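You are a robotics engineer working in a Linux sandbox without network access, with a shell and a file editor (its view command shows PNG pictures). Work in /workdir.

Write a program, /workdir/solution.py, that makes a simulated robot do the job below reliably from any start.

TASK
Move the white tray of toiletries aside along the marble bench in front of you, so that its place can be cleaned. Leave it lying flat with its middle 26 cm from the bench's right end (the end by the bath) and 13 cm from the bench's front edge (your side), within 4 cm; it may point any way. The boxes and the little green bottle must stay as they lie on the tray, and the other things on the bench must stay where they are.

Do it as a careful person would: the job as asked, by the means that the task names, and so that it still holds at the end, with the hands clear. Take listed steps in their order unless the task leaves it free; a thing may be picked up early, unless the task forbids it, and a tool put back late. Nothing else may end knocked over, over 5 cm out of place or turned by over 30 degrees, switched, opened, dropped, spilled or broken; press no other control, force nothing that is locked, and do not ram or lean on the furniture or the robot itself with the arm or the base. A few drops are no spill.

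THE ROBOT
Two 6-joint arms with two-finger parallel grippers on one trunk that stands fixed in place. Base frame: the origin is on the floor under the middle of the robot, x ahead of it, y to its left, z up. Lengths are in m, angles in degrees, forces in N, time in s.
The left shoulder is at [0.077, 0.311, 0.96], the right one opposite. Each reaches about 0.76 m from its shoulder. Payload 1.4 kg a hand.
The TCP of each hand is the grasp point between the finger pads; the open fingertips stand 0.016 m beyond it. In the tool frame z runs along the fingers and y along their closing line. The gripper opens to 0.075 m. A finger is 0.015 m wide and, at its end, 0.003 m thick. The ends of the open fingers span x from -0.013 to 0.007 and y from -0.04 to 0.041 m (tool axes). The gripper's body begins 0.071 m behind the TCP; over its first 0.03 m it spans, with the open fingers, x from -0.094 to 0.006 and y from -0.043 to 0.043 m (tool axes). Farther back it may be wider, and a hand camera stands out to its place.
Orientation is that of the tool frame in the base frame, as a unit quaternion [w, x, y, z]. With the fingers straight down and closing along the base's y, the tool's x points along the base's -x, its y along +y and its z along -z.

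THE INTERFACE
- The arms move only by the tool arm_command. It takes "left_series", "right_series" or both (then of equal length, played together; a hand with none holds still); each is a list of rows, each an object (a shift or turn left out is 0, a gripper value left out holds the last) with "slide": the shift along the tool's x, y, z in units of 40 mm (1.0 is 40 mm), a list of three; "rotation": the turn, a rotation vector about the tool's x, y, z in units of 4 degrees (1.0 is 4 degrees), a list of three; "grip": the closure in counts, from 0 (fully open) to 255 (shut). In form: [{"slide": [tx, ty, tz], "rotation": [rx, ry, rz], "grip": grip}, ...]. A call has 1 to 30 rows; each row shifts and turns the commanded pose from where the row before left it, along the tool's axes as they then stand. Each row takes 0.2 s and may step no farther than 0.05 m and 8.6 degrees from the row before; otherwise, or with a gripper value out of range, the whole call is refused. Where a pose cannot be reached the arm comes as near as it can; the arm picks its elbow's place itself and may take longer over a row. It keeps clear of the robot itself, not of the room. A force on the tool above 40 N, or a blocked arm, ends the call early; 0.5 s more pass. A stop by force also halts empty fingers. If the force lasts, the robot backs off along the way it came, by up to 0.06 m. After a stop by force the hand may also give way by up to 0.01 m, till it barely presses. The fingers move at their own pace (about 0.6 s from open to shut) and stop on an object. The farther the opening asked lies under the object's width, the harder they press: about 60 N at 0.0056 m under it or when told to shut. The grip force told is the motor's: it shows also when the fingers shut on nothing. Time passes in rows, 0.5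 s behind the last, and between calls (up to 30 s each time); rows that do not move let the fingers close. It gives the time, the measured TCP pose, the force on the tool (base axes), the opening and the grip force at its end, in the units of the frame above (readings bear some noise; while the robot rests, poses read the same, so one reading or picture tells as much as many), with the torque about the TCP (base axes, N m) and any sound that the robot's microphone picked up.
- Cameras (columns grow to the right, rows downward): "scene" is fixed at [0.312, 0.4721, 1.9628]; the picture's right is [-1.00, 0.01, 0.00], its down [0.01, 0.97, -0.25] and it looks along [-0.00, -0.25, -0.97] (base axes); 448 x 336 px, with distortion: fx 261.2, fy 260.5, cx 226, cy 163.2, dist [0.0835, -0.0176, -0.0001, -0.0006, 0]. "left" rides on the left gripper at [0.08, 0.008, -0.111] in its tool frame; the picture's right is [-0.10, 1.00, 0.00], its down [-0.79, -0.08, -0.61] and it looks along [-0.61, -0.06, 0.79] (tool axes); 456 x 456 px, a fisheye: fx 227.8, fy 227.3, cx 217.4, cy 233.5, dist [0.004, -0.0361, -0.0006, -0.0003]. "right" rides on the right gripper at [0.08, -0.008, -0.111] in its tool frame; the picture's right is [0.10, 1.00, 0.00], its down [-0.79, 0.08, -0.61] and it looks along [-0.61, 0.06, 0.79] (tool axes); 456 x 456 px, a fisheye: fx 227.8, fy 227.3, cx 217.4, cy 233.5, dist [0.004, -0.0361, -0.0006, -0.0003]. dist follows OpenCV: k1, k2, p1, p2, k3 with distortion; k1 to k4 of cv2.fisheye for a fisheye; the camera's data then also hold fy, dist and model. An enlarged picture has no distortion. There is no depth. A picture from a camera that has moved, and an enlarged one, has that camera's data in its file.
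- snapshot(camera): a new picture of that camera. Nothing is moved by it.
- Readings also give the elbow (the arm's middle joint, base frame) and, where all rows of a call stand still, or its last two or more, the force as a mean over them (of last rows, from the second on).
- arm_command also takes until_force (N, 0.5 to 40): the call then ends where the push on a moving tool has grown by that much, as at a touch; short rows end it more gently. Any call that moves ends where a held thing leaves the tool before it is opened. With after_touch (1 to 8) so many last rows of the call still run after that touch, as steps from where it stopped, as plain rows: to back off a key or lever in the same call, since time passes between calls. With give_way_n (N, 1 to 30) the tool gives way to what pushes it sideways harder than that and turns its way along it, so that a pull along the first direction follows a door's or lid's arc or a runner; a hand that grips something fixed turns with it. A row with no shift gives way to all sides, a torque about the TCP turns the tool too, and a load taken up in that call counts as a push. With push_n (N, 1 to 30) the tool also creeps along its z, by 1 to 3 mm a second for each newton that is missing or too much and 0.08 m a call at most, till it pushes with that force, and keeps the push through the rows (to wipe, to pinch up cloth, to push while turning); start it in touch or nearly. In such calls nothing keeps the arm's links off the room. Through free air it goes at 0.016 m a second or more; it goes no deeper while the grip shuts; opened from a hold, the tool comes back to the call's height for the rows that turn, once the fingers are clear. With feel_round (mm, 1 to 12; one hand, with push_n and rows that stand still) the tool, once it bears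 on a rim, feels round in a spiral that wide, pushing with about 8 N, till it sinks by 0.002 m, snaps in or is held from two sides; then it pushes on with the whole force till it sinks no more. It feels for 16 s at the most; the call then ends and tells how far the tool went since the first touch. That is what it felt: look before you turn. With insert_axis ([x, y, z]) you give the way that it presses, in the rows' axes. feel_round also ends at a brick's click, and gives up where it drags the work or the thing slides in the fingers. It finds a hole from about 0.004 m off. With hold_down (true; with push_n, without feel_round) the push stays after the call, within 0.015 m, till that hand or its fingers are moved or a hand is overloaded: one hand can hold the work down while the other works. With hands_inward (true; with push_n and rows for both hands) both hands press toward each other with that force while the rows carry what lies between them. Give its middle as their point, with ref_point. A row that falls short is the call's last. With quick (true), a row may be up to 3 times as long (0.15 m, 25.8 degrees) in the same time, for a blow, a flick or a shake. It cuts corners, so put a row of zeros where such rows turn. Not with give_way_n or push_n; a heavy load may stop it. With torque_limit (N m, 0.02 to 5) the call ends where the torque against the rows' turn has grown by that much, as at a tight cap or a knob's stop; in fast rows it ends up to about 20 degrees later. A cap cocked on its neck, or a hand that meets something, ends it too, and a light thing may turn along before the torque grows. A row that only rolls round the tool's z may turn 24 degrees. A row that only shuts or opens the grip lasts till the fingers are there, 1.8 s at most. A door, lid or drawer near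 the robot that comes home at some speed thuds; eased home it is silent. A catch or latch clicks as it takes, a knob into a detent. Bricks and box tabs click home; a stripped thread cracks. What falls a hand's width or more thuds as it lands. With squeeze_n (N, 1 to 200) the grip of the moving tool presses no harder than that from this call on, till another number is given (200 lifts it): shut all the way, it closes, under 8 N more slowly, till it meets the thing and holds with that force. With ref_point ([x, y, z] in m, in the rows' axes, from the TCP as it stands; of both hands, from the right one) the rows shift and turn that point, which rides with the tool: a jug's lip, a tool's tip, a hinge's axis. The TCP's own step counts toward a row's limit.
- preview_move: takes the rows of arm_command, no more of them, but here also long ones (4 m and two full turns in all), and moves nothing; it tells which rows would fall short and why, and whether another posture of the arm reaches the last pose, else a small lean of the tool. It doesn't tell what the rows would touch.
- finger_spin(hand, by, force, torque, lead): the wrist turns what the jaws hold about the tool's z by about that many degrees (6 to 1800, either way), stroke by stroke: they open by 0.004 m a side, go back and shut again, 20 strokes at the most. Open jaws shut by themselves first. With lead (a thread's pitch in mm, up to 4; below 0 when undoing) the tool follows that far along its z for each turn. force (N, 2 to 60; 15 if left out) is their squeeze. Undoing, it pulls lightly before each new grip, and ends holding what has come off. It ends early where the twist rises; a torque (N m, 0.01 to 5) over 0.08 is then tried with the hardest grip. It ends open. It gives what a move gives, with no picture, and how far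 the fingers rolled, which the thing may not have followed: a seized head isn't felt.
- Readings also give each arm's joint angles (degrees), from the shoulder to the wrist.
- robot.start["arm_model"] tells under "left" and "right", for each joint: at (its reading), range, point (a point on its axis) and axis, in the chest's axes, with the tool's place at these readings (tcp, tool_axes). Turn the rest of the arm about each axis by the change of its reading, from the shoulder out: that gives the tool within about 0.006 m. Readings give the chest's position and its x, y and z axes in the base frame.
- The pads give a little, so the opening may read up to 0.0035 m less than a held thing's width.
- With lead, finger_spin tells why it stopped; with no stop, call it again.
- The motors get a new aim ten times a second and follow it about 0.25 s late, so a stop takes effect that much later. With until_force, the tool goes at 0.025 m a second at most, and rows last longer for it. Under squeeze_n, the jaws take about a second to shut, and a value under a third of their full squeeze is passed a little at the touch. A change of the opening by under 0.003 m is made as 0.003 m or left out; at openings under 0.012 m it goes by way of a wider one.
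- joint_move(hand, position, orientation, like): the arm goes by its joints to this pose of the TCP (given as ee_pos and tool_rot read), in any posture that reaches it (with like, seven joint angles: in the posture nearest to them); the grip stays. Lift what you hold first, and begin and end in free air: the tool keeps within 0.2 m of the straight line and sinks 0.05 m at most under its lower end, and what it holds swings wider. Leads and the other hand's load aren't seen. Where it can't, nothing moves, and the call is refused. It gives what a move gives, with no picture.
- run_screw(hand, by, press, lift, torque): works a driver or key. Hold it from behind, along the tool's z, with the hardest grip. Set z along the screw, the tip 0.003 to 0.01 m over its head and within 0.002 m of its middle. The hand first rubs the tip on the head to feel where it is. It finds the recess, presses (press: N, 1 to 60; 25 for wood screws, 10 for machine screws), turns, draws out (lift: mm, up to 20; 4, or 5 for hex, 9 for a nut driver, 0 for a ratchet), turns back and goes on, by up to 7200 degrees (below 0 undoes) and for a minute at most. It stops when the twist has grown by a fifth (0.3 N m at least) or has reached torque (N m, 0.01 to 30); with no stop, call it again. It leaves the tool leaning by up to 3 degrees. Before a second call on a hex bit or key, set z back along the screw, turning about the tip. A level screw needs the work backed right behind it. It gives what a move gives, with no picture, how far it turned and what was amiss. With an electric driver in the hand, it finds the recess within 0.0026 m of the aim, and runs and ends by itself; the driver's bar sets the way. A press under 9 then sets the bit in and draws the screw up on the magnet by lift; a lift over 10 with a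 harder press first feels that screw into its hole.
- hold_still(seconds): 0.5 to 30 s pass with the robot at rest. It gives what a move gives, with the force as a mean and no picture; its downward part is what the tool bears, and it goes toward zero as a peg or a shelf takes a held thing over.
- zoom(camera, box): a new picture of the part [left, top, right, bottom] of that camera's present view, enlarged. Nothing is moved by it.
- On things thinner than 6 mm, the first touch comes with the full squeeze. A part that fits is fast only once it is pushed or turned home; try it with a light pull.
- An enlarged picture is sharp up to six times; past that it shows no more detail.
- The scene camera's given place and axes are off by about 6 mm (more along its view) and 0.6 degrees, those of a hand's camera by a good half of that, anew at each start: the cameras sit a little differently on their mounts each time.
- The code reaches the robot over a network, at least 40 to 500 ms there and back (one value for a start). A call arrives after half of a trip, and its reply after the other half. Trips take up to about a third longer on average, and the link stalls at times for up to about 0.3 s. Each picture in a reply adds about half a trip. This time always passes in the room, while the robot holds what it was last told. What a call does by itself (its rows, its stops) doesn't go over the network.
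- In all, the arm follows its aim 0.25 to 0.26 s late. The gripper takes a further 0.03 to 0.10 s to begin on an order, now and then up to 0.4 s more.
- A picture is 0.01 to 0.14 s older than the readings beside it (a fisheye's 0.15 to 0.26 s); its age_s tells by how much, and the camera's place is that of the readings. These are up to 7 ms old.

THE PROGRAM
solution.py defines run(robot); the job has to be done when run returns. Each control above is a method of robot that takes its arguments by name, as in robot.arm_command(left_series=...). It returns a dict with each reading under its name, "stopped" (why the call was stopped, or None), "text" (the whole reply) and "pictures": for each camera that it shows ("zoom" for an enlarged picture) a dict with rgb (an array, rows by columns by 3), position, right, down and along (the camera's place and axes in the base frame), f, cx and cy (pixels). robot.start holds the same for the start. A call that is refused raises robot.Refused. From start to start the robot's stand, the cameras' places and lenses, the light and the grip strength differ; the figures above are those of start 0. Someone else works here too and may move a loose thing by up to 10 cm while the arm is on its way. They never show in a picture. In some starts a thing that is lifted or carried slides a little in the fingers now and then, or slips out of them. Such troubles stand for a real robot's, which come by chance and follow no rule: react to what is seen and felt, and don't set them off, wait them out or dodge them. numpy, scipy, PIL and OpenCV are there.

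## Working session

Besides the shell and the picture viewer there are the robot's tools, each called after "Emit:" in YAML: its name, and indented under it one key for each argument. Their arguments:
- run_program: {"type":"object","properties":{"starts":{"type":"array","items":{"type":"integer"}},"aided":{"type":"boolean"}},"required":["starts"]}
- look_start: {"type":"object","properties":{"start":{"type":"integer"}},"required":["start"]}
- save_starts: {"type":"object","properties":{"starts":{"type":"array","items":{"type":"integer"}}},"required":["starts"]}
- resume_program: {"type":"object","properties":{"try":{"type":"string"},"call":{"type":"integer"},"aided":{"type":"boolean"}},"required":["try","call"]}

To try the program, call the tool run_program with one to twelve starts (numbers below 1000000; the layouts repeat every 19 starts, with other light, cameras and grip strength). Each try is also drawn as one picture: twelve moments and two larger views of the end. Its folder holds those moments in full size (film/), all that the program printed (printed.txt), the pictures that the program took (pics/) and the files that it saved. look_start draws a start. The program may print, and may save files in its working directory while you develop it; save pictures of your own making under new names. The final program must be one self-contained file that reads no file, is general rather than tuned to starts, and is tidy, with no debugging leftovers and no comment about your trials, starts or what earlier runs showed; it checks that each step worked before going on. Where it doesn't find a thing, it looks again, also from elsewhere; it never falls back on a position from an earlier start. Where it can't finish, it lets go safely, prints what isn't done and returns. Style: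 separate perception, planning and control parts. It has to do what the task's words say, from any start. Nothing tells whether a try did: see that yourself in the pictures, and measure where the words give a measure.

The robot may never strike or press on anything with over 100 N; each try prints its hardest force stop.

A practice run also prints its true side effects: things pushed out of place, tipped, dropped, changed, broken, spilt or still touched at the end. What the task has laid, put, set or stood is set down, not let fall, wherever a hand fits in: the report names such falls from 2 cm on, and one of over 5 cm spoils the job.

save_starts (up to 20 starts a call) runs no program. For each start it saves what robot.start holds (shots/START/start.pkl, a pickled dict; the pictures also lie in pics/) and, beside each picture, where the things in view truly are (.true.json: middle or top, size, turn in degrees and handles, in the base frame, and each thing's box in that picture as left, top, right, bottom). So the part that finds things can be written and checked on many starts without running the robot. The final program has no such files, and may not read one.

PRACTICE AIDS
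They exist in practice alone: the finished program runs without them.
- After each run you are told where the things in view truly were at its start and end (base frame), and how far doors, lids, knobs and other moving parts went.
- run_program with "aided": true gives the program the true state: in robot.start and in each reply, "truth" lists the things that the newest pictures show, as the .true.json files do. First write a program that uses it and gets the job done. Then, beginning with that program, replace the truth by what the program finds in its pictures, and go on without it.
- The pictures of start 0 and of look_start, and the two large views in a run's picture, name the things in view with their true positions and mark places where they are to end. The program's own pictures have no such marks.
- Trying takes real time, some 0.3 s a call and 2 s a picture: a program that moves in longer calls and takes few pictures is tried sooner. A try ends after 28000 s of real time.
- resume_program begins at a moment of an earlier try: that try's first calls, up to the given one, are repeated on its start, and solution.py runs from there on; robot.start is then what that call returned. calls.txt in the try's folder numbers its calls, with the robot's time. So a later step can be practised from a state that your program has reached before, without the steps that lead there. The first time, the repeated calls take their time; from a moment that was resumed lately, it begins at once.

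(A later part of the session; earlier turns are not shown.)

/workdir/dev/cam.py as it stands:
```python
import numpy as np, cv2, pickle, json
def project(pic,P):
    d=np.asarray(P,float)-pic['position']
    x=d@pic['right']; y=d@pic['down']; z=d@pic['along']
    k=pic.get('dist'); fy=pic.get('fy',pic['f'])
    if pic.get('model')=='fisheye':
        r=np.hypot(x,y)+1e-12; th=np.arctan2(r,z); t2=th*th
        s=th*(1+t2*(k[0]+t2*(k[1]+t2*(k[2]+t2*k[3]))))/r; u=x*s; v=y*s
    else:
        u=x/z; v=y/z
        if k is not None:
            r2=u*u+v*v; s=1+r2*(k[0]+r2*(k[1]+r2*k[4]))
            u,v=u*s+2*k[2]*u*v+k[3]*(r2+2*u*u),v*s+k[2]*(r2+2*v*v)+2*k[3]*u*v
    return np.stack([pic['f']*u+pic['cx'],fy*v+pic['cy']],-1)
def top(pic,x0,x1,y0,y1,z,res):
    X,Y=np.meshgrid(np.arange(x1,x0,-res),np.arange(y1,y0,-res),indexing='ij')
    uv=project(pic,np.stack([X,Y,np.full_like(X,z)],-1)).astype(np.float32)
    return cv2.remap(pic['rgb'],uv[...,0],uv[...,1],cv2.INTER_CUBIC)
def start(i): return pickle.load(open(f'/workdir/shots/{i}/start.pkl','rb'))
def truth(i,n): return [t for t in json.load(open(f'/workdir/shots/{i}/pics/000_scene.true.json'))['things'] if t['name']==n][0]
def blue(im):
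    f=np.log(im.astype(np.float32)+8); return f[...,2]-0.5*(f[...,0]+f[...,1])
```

View /workdir/dev/t.png

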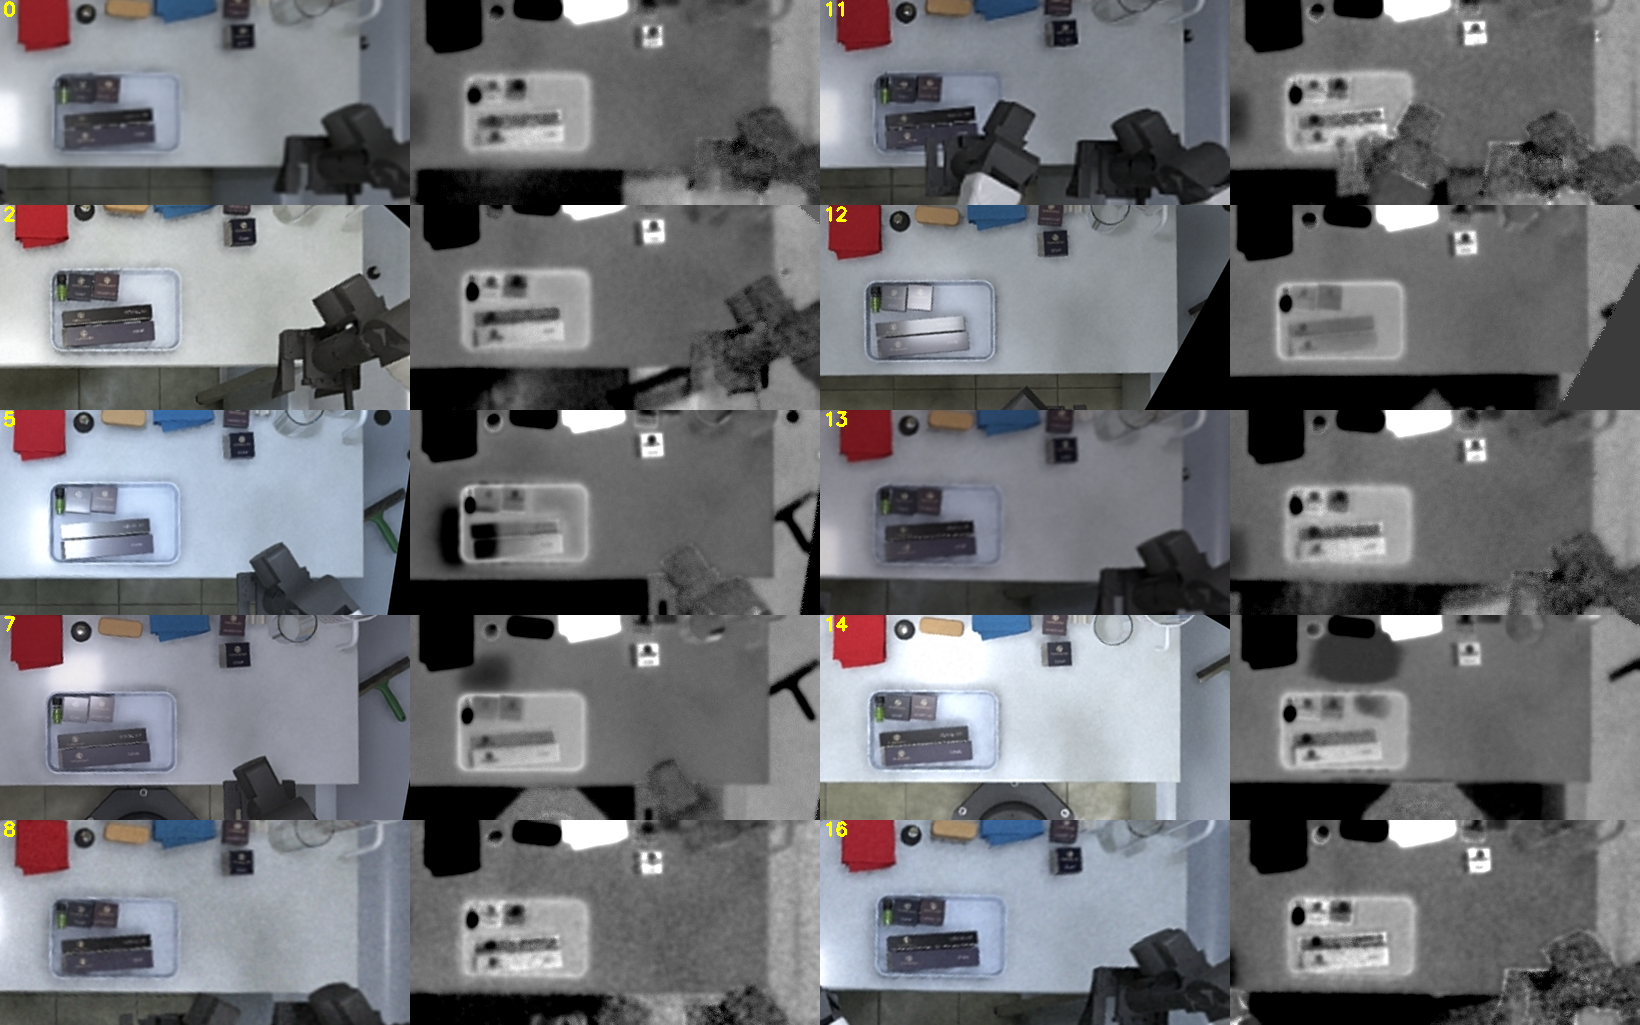

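```bash
cd /workdir; cat > dev/perc.py <<'E'
from dataclasses import dataclass, replace

import cv2
import numpy as np
from scipy.ndimage import gaussian_filter1d
from scipy.optimize import least_squares
from scipy.spatial.transform import Rotation

# The tray's shape (m). Its frame lies in the middle of its underside, with y along its length.
TRAY_LENGTH = 0.284
TRAY_WIDTH = 0.178
TRAY_HEIGHT = 0.016
TRAY_CORNER = 0.028
TRAY_FLARE = 0.006

UP = np.array([0.0, 0.0, 1.0])


def turn(axis, degrees):
    return Rotation.from_euler(axis, degrees, degrees=True)


@dataclass(frozen=True)
class Pose:
    position: np.ndarray
    rotation: Rotation

    def apply(self, points):
        return np.asarray(points, float) @ self.rotation.as_matrix().T + self.position

    def inverse(self):
        back = self.rotation.inv()
        return Pose(-back.apply(self.position), back)

    def __mul__(self, other):
        return Pose(self.apply(other.position), self.rotation * other.rotation)

    def shifted(self, by):
        return Pose(self.position + by, self.rotation)

    @property
    def yaw(self):
        ahead = self.rotation.apply([1.0, 0.0, 0.0])
        return float(np.degrees(np.arctan2(ahead[1], ahead[0])))

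    @property
    def tilt(self):
        return float(np.degrees(np.arccos(np.clip(self.rotation.apply(UP)[2], -1.0, 1.0))))


class View:
    """A camera's picture as two cues, brightness and blueness, that can be read at points in space."""

    def __init__(self, picture):
        self.picture = picture
        self.position = np.asarray(picture["position"], float)
        self.axes = np.array([picture[name] for name in ("right", "down", "along")], float)
        rgb = picture["rgb"].astype(np.float32)
        log = np.log(cv2.GaussianBlur(rgb, (0, 0), 0.7) + 8.0)
        self.brightness = log.mean(axis=2)
        self.blueness = log[..., 2] - log[..., :2].mean(axis=2)
        self.redness = log[..., 0] - log[..., 1]
        self.dark = np.percentile(self.brightness, 90) - 1.1

    def pixels(self, points):
        """Where points of the base frame show in the picture."""
        picture = self.picture
        x, y, z = np.moveaxis((points - self.position) @ self.axes.T, -1, 0)
        k = picture.get("dist", np.zeros(5))
        if picture.get("model") == "fisheye":
            radius = np.hypot(x, y) + 1e-9
            angle = np.arctan2(radius, z)
            scale = angle * np.polyval([k[3], k[2], k[1], k[0], 1.0], angle**2) / radius
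            seen = angle < 1.3
            u, v = x * scale, y * scale
        else:
            x, y = x / np.maximum(z, 1e-6), y / np.maximum(z, 1e-6)
            r2 = x * x + y * y
            scale = np.polyval([k[4], k[1], k[0], 1.0], r2)
            seen = r2 < 2.0
            u = x * scale + 2 * k[2] * x * y + k[3] * (r2 + 2 * x * x)
            v = y * scale + 2 * k[3] * x * y + k[2] * (r2 + 2 * y * y)
        column = picture["f"] * u + picture["cx"]
        row = picture.get("fy", picture["f"]) * v + picture["cy"]
        return np.where(seen[..., None], np.stack([column, row], axis=-1), -1000.0)

    @staticmethod
    def read(cue, pixels):
        """A cue's values at a grid of pixels; NaN outside the picture."""
        return cv2.remap(cue, pixels.astype(np.float32), None, cv2.INTER_LINEAR, borderValue=np.nan)

    def lit_blueness(self, pixels):
        """Blueness, NaN where it is too dark to tell a colour."""
        return np.where(self.read(self.brightness, pixels) > self.dark, self.read(self.blueness, pixels), np.nan)


def tray_outline(spacing):
    """Points round the rim's outer edge in the tray's frame, and their outward normals."""
    inner = np.array([TRAY_WIDTH, TRAY_LENGTH]) / 2 - TRAY_CORNER
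    corners = inner * np.array([[1, 1], [-1, 1], [-1, -1], [1, -1]])
    centres, angles = [], []
    for i, corner in enumerate(corners):
        count = max(1, round(np.pi / 2 * TRAY_CORNER / spacing))
        centres += [corner] * count
        angles += list(i + (np.arange(count) + 0.5) / count)
        side = corners[(i + 1) % 4] - corner
        count = round(np.linalg.norm(side) / spacing)
        centres += [corner + side * (j + 0.5) / count for j in range(count)]
        angles += [i + 1] * count
    angles = np.array(angles) * np.pi / 2
    normals = np.column_stack([np.cos(angles), np.sin(angles), np.zeros(len(angles))])
    points = np.column_stack([centres, np.full(len(angles), TRAY_HEIGHT)]) + TRAY_CORNER * normals
    return points, normals


def plane_grid(plane, xs, ys, height=0.0):
    """Points of a plane, with its x down the rows and its y along the columns."""
    x, y = np.meshgrid(xs, ys, indexing="ij")
    return plane.apply(np.stack([x, y, np.full_like(x, height)], axis=-1))


def tray_candidates(view, planes, span, yaws, cell=0.005):
    """For each plane that it may lie on, the tray's best matching pose; the best first."""
    reach = int(np.hypot(TRAY_LENGTH, TRAY_WIDTH) / 2 / cell) + 1
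    points, normals = tray_outline(cell)
    templates = []
    for yaw in yaws:
        at = np.round(turn("z", yaw).apply(points)[:, :2] / cell).astype(int) + reach
        template = np.zeros((2 * reach + 1, 2 * reach + 1, 2), np.float32)
        np.add.at(template, tuple(at.T), -turn("z", yaw).apply(normals)[:, :2] / len(points))
        templates.append(template)
    xs, ys = (np.arange(-int(s / cell) - reach, int(s / cell) + reach + 1) * cell for s in span)
    found = []
    for plane in planes:
        blue = view.lit_blueness(view.pixels(plane_grid(plane, xs, ys, TRAY_HEIGHT)))
        slope = np.nan_to_num(np.stack(np.gradient(blue), axis=-1))
        slope /= np.linalg.norm(slope, axis=-1, keepdims=True) + 0.015
        slope = cv2.GaussianBlur(slope.astype(np.float32), (0, 0), 1.0)
        match = np.array([cv2.matchTemplate(slope, template, cv2.TM_CCORR) for template in templates])
        k, i, j = np.unravel_index(match.argmax(), match.shape)
        place = Pose(np.array([xs[i + reach], ys[j + reach], 0.0]), turn("z", yaws[k]))
        found.append((match[k, i, j], plane * place))
    return [pose for _, pose in sorted(found, key=lambda entry: -entry[0])]


def silhouette(view, tray):
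    """The tray's outline as the camera sees it: points in the tray's frame and their normals in the picture."""
    rim, normals = tray_outline(0.007)
    foot = rim - TRAY_FLARE * normals - TRAY_HEIGHT * UP
    at = view.pixels(tray.apply(rim))
    along = view.pixels(tray.apply(rim + 0.001 * np.cross(UP, normals))) - at
    across = np.column_stack([-along[:, 1], along[:, 0]]) / (np.linalg.norm(along, axis=1, keepdims=True) + 1e-9)
    wall_shows = np.sum((view.pixels(tray.apply(foot)) - at) * across, axis=1) > 0
    return np.where(wall_shows[:, None], foot, rim), across


def find_edges(view, at, across, reach):
    """Searches across an outline for the step from the tray's bluish white to what lies round it."""
    steps = np.arange(-reach - 3, reach + 3.25, 0.5)
    profile = view.lit_blueness(at[:, None] + steps[None, :, None] * across[:, None])
    drop = np.nan_to_num(-gaussian_filter1d(profile, 1.4, axis=1, order=1, truncate=2.5) / 0.5)
    peak = np.zeros(drop.shape, bool)
    peak[:, 1:-1] = (drop[:, 1:-1] >= drop[:, :-2]) & (drop[:, 1:-1] > drop[:, 2:])
    merit = np.where(peak, np.minimum(drop, 0.03), 0.0) * np.exp(-0.5 * (steps / reach) ** 2)
    best = np.clip(merit.argmax(axis=1), 1, len(steps) - 2)
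    before, top, after = (drop[np.arange(len(at)), best + i] for i in (-1, 0, 1))
    offset = steps[best] + 0.25 * np.clip((after - before) / np.maximum(2 * top - before - after, 1e-9), -1, 1)
    return offset, (merit.max(axis=1) > 0) & (top > 0.008)


def fit_tray(view, tray, level):
    """Draws a rough pose onto the tray's outline. Gives the pose and the share of the outline that fits."""
    free = [0, 1, 2, 5] if level else [0, 1, 2, 3, 4, 5]

    def moved(values):
        change = np.zeros(6)
        change[free] = values
        return Pose(tray.position + 0.01 * change[:3], Rotation.from_rotvec(0.05 * change[3:]) * tray.rotation)

    for reach in (8, 6, 4, 3, 2, 2):
        points, across = silhouette(view, tray)
        at = view.pixels(tray.apply(points))
        offset, good = find_edges(view, at, across, reach)
        if good.sum() < 20:
            return tray, 0.0

        def misfit(values):
            shift = np.sum((view.pixels(moved(values).apply(points)) - at) * across, axis=1)
            return np.concatenate([(shift - offset)[good], 0.2 * values])

        tray = moved(least_squares(misfit, np.zeros(len(free)), loss="cauchy", f_scale=reach / 4).x)
    points, across = silhouette(view, tray)
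    offset, good = find_edges(view, view.pixels(tray.apply(points)), across, 2)
    return tray, float(np.mean(good & (np.abs(offset) < 1.0)))


def search(view, planes, span, yaws, level, tries=3):
    fits = [fit_tray(view, rough, level) for rough in tray_candidates(view, planes, span, yaws)[:tries]]
    return max(fits, key=lambda fit: fit[1])


def search_scene(view):
    planes = [Pose(np.array([0.5, 0.0, z]), Rotation.identity()) for z in np.arange(0.65, 0.96, 0.05)]
    return search(view, planes, (0.3, 0.55), np.arange(-90, 90, 5), True)


def search_hand(view, guess):
    about = Pose(view.position, Rotation.identity())
    leans = [Pose(np.zeros(3), turn("xy", [a, b])) for a in (-6, -3, 0, 3, 6) for b in (-6, -3, 0, 3, 6)]
    planes = [about * lean * about.inverse() * guess for lean in leans]
    return search(view, planes, (0.14, 0.14), np.arange(-40, 41, 5), False, 4)
E
cat > dev/e1.py <<'E'
import sys,time; sys.path.insert(0,'dev')
from cam import start,truth; from perc import *
np.set_printoptions(precision=1,suppress=True)
for i in range(19):
    s=start(i); c=np.array(truth(i,'amenity tray')['centre'])-[0,0,0.008]; t=time.process_time()
    p,sc=search_scene(View(s['pictures']['scene'])); t1=time.process_time()
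    out=[i,(p.position-c)*1000,'%.1f %.2f t=%.1f'%(p.yaw,sc,t1-t)]
    for h in('right','left'):
        q,sc=search_hand(View(s['pictures'][h]),p); out+=['|',(q.position-c)*1000,'%.1f %.1f %.2f'%(q.yaw,q.tilt,sc)]
    print(*out,'%.1f'%(time.process_time()-t1))
E
python3 dev/e1.py
```

```text
0 [  6.5 -11.9 -34.1] 0.7 0.98 t=1.1 | [  4.6  20.7 -26.6] 1.5 2.4 0.61 | [  5.4 -14.  -10.7] 0.5 2.6 0.62 1.8
1 [ -3.8  -8.5 -44.7] -0.4 0.98 t=1.3 | [ 7.9 23.6 -6.3] 2.3 5.2 0.69 | [-18.  -15.  -27.3] -0.3 3.5 0.81 2.8
2 [ 22.1  -4.6 -18.3] 0.2 0.94 t=1.9 | [35.2 60.8 -8.7] -3.4 9.1 0.50 | [-11.6 -49.2 -31.5] 3.7 6.5 0.66 3.1
3 [ 16.1  13.6 -16.9] 0.4 1.00 t=1.9 | [ 17.3 -19.2 -19.9] -3.2 7.0 0.49 | [ 11.8 -63.7 -61.5] 0.9 4.6 0.65 2.7
4 [ 10.8 -14.1 -39.5] 0.4 1.00 t=1.7 | [ 18.7 103.3 -33.4] 6.2 5.6 0.60 | [  75.7 -143.2  -40.7] 9.7 4.4 0.73 2.9
5 [  3.5  -0.9 -29.8] 0.5 0.90 t=1.8 | [ -6.5 -21.5 -11.3] -1.0 1.9 0.34 | [ -9.5  40.7 -45.6] -15.0 21.5 0.52 3.7
6 [-17.6 -12.2 -43.4] 0.3 0.98 t=2.2 | [ 8.5 30.8  0.4] 3.2 3.4 0.63 | [ 53.2 -97.1 -43.7] 3.8 2.5 0.57 3.1
7 [ -8.4   6.6 -34.4] 0.1 1.00 t=2.0 | [-15.8  85.5  -7.3] -3.6 8.2 0.41 | [ 29.6 -84.1 -19.3] 4.2 1.7 0.58 3.2
8 [ -7.7  -8.6 -35.6] -0.3 0.94 t=1.7 | [-10.6   3.  -10. ] 1.3 3.5 0.50 | [ 42.4 -16.8 -65.3] 1.0 5.8 0.58 2.7
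9 [ -4.6   6.3 -30. ] 0.5 0.96 t=2.0 | [ -5.4  13.8 -11.3] 3.4 2.8 0.74 | [ 31.4 -65.6 -21.5] 3.6 1.4 0.69 3.0
10 [  1.1 -12.2 -25.9] -0.5 0.98 t=2.0 | [-52.8  70.1  -7. ] -1.7 10.1 0.52 | [  41.  -112.7  -35.1] 5.0 10.3 0.52 2.7
11 [ 436.5 -363.8 -399.1] 11.4 0.56 t=1.7 | [ 251.5 -142.5  -40.4] 43.1 30.6 0.31 | [ 518.9 -207.2 -476.2] -4.9 3.4 0.48 2.7
12 [ -1.6  13.  -39.5] 0.5 1.00 t=1.5 | [ 25.6   4.  -22.9] 1.4 5.6 0.52 | [ -3.7 -42.1 -37.7] 1.9 7.0 0.61 2.5
13 [  1.  -13.3 -29.2] -0.2 0.86 t=1.6 | [ 39.7  65.2 -24.1] -4.2 7.2 0.47 | [ 110.4 -109.9  -94.5] 9.7 2.5 0.50 2.9
14 [ -6.6   5.5 -38.2] 0.3 0.98 t=1.7 | [-65.7 -24.9  32.8] -7.2 10.1 0.48 | [  1.2 -25.4   1.2] 7.7 8.7 0.54 2.6
15 [ 11.2  -2.3 -41.6] 0.2 0.96 t=1.4 | [-23.8  64.8 -35.2] -3.9 7.8 0.50 | [ 71.4 -96.8 -55.1] 3.3 3.2 0.55 2.4
16 [  0.1 -19.7 -27.6] -0.4 0.94 t=1.6 | [ 12.6  15.4 -30.8] 4.3 2.4 0.56 | [-31.7  52.2  12.2] -14.6 7.4 0.54 2.7
17 [ 23.9  -3.4 -44.3] -0.0 1.00 t=1.6 | [-51.1 -19.   44.1] -6.6 10.3 0.55 | [ 59.4 -76.3 -23.7] 8.2 16.5 0.56 2.7
18 [-12.7 -24.8 -41.5] 0.1 1.00 t=1.6 | [ 23.2  -8.8 -33. ] 2.0 5.2 0.51 | [ 107.2 -193.3  -68.9] 14.1 23.0 0.63 3.0
```

```bash
cd /workdir; cat > dev/v.py <<'E'
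import sys; sys.path.insert(0,'dev')
from cam import *; from perc import *
L=pickle.load(open('runs/003_start5/log.pkl','rb'))
pic=L[0]['pictures']['zoom']
im=top(pic,0.40,0.64,-0.02,0.33,0.816,0.0004)
pts,_=tray_outline(0.004)
for p in turn('z',0.5).apply(pts)+[0.5215,0.1455,0]: cv2.circle(im,(int((0.33-p[1])/0.0004),int((0.64-p[0])/0.0004)),1,(255,0,0),-1)
L=pickle.load(open('runs/006_start1/log.pkl','rb'))
ims=[]
for tag,z,r in L[:3:2]:
    pic=z['pictures']['right']; v=View(pic)
    q,sc=search_hand(v,Pose(np.array([0.47,0.1,0.8]),Rotation.identity())); print(tag,q.position,q.yaw,q.tilt,sc)
    a=cv2.resize(pic['rgb'],None,fx=3,fy=3,interpolation=cv2.INTER_CUBIC)
    P,ac=silhouette(v,q); at=v.pixels(q.apply(P)); off,good=find_edges(v,at,ac,3)
    for u,o,g,n in zip(at,off,good,ac):
        cv2.circle(a,tuple(np.round(u*3+1).astype(int)),1,(255,0,0),-1)
        if g: cv2.circle(a,tuple(np.round((u+o*n)*3+1).astype(int)),1,(0,200,0),-1)
    ims.append(a[100:700,520:1368])
cv2.imwrite('dev/t.png',np.vstack([np.pad(im,((0,0),(0,1696-im.shape[1]),(0,0))),np.hstack(ims)])[...,::-1])
E
python3 dev/v.py
```

```text
hover [0.47883359 0.11092262 0.80477234] 2.3005295279834157 3.137892272430581 0.8467741935483871
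pre [0.4777147  0.11203509 0.80542284] -1.3232323881120223 2.261684152477116 0.46774193548387094
```

View /workdir/dev/t.png

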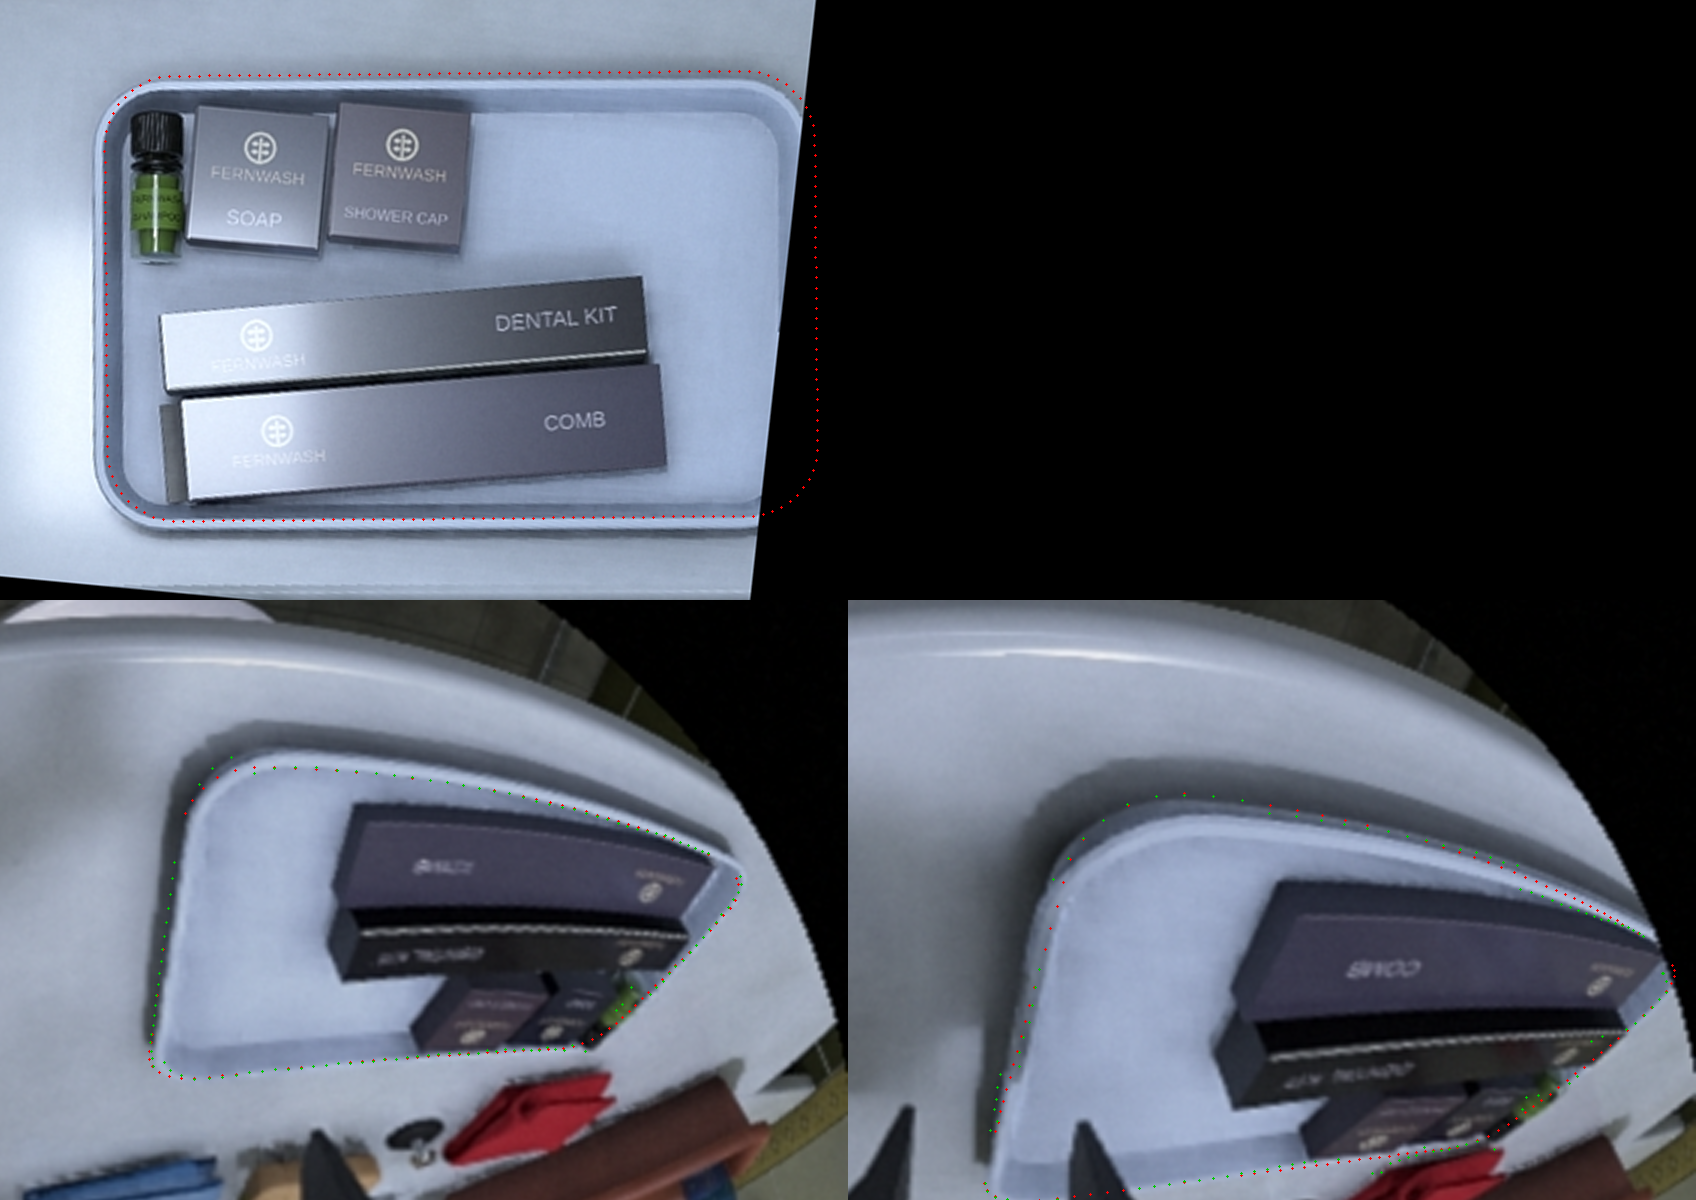

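```bash
cd /workdir; cat > dev/v.py <<'E'
import sys; sys.path.insert(0,'dev')
from cam import *; from perc import *
rows=[]
for st,k in ((1,0),(0,0),(2,0),(3,2)):
    L=pickle.load(open(f'runs/006_start{st}/log.pkl','rb'))
    tag,z,r=L[k]; pic=z['pictures']['right']; v=View(pic)
    rgb=cv2.GaussianBlur(pic['rgb'].astype(np.float32),(0,0),0.7)
    m=np.median(v.blueness[120:170,100:170]); lum=np.median(np.exp(v.brightness[120:170,100:170]))
    a=np.clip(80+(v.blueness-m)*900,0,255); b=np.clip(80+(v.blueness-m)*np.exp(v.brightness)/lum*900,0,255)
    f=lambda g:cv2.cvtColor(g.astype(np.uint8),cv2.COLOR_GRAY2RGB)
    rows.append(np.vstack([cv2.resize(x[30:220,200:456],None,fx=1.7,fy=1.7,interpolation=cv2.INTER_CUBIC) for x in (pic['rgb'],f(a),f(b))]))
cv2.imwrite('dev/t.png',np.hstack(rows)[...,::-1])
E
python3 dev/v.py
```

```text
(no output)
```

View /workdir/dev/t.png

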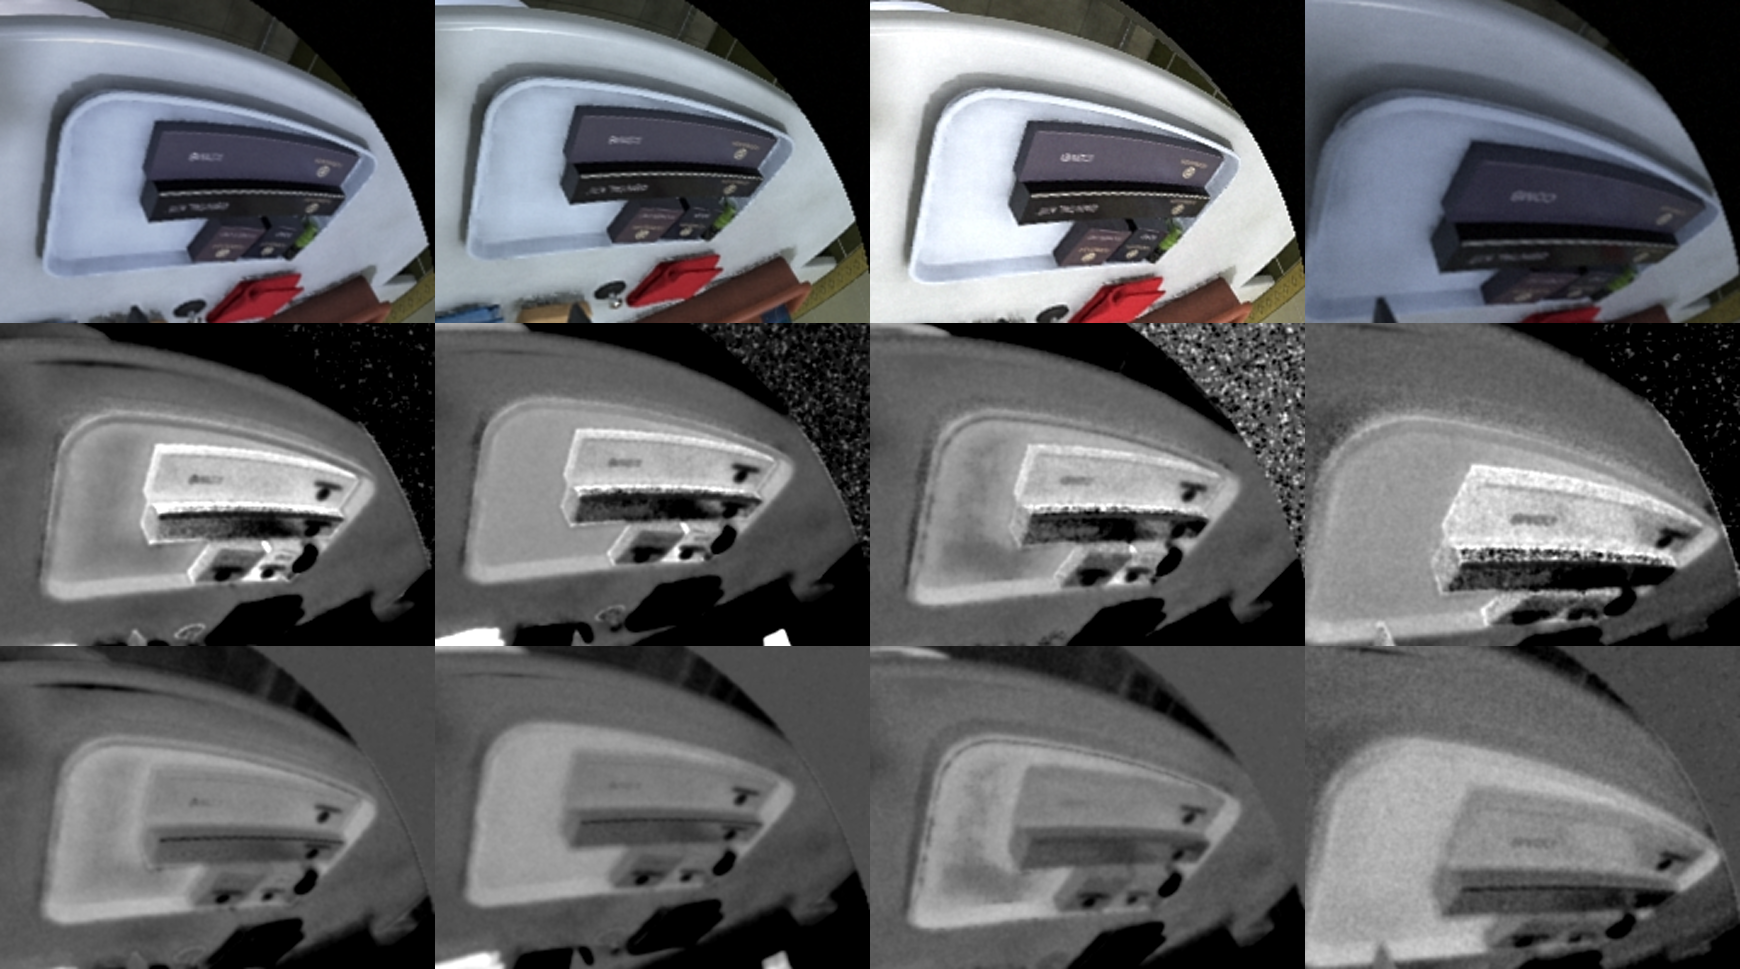

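```bash
cd /workdir; python3 - <<'E'
s=open('dev/perc.py').read()
s=s.replace('''        return np.where(self.read(self.brightness, pixels) > self.dark, self.read(self.blueness, pixels), np.nan)''','''        brightness = self.read(self.brightness, pixels)
        return np.where(brightness > self.dark, self.read(self.blueness, pixels) + ALPHA * brightness, np.nan)''')
s=s.replace('''    return np.where(wall_shows[:, None], foot, rim), across''','''    return rim, across''')
s=s.replace("UP = np.array","ALPHA=0.1\nUP = np.array")
s=s.replace("self.dark = np.percentile(self.brightness, 90) - 1.1","self.dark = np.percentile(self.brightness, 90) - 1.4")
open('dev/perc.py','w').write(s)
E
cat > dev/e2.py <<'E'
import sys,time,pickle; sys.path.insert(0,'dev')
from cam import start,truth; import perc; from perc import *
np.set_printoptions(precision=1,suppress=True,linewidth=200)
for al in (0.05,0.1,0.15,0.25):
    perc.ALPHA=al; zs=[]; scs=[]
    for i in range(19):
        s=start(i); c=np.array(truth(i,'amenity tray')['centre'])-[0,0,0.008]
        v=View(s['pictures']['scene'])
        p,sc=search(v,[Pose(c,Rotation.identity())],(0.04,0.04),[0],True); zs.append((p.position-c)[2]*1000); scs.append(sc)
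    print(al,np.round(zs),np.round(np.array(scs)*100))
    for st in range(4):
        L=pickle.load(open(f'runs/006_start{st}/log.pkl','rb')); out=[]
        c=np.array(truth(st,'amenity tray')['centre'])-[0,0,0.008]
        for tag,z,r in L[:3:2]:
            v=View(z['pictures']['right']); q,sc=search_hand(v,Pose(c,Rotation.identity()))
            out+=['|',(q.apply([0,-0.14,0])-c+[0,0.14,0])*1000,np.degrees(q.rotation.as_rotvec()),'%.2f'%sc]
        print('   ',*out)
E
python3 dev/e2.py
```

```text
0.05 [-25. -40.   2. -11. -35. -29. -25. -29. -24. -23. -17. -15. -31. -22. -31. -31. -21. -41. -39.] [ 93.  98.  99.  98.  98.  85.  96.  97.  85.  92.  91.  72.  98.  90.  98.  90.  89. 100. 100.]
    | [-1.5  2.5 -9. ] [-0.6  1.   1. ] 0.83 | [ 13.5   4.3 -16.9] [-3.7 -2.7 -1.1] 0.57
    | [10.1 11.7 -1.5] [2.7 0.6 1.8] 0.75 | [20.  12.4 -8. ] [ 1.9 -3.6  0.7] 0.60
    | [5.6 8.  9.5] [ 1.2 -2.9 -0.2] 0.86 | [12.5 10.3  2.4] [-2.3 -6.7 -2. ] 0.57
    | [-16.4  -8.4 -10.6] [ 2.   4.7 -2.8] 0.79 | [-10.  -11.   -9.2] [ 2.1  4.5 -3. ] 0.62
0.1 [ -19.  -38.   12.   -1.   -4.  -11.    0.   -9.    2.  -10.    6. -264.    2.  -14.  -17.   -2.  -12.  -31.  -33.] [52. 57. 98. 61. 52. 56. 91. 68. 56. 81. 73. 58. 78. 56. 70. 84. 31. 80. 94.]
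    | [  1.1   3.9 -11.5] [0.2 0.2 1.1] 0.88 | [ 57.1   7.8 -23.5] [0.7 5.1 2.2] 0.46
    | [0.9 9.8 3.9] [ 1.7 -0.5  1.6] 0.75 | [16.4 12.2 -8.8] [-1.3 -5.5 -0.7] 0.55
    | [6.9 8.7 8.7] [ 1.6 -3.2 -0.1] 0.85 | [ 1.3  8.  10.1] [ 1.3 -3.1 -0.3] 0.60
    | [-55.6 -11.9   7.3] [-0.6 -2.2 -5.3] 0.56 | [ -9.2 -10.6 -10. ] [ 2.3  4.2 -3. ] 0.65
0.15 [  -4.  -30.   12.    9.   14.   -4.    9.    6.    6.  143.   16. -242.   10.   -5.    1.    1.   -6.  -14.  -15.] [52. 55. 57. 48. 52. 56. 86. 56. 60. 64. 58. 43. 56. 56. 63. 49. 56. 52. 54.]
    | [-44.3  -2.5   5.7] [-2.2 -8.2 -2.6] 0.60 | [125.4 -17.2  -3.3] [-5.9 -1.8 -3.6] 0.48
    | [-9.3  7.  13.4] [3.6 3.1 2.7] 0.61 | [ 21.9  25.5 -38.1] [2.6 5.  1.9] 0.55
    | [6.7 8.6 9.3] [ 1.7 -3.2 -0. ] 0.82 | [2.6 8.6 9. ] [ 1.6 -3.6 -0.1] 0.65
    | [-51.3  -9.1  -2.3] [ 2.  -6.3 -4.8] 0.54 | [ -8.9 -10.1 -10.9] [ 2.7  3.7 -3.1] 0.65
0.25 [ 15.  -8.  17. -36.  31.  10.   6.  15.  12.  16.  20. -17.  12.   4.   4. 179.   8.   1.   5.] [49. 52. 60. 56. 53. 55. 62. 55. 57. 53. 59. 27. 58. 57. 56. 57. 56. 49. 56.]
    | [-43.6  -2.4   5.6] [-2.  -8.1 -2.6] 0.60 | [131.1 -16.7  -5.4] [-5.8 -2.3 -3.4] 0.49
    | [-9.3  7.1 14.3] [3.7 3.  2.6] 0.62 | [ 14.5  20.9 -24.6] [-1.4  5.5 -0.5] 0.48
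    | [ 6.5  8.5 10.1] [ 1.6 -3.3 -0. ] 0.81 | [1.5 8.3 9.9] [ 1.6 -3.4 -0.3] 0.68
    | [-58.2  -9.3   7.3] [ 6.2 -0.  -4.5] 0.40 | [ -7.1  -9.4 -12.6] [ 3.5  3.  -2.8] 0.59
```

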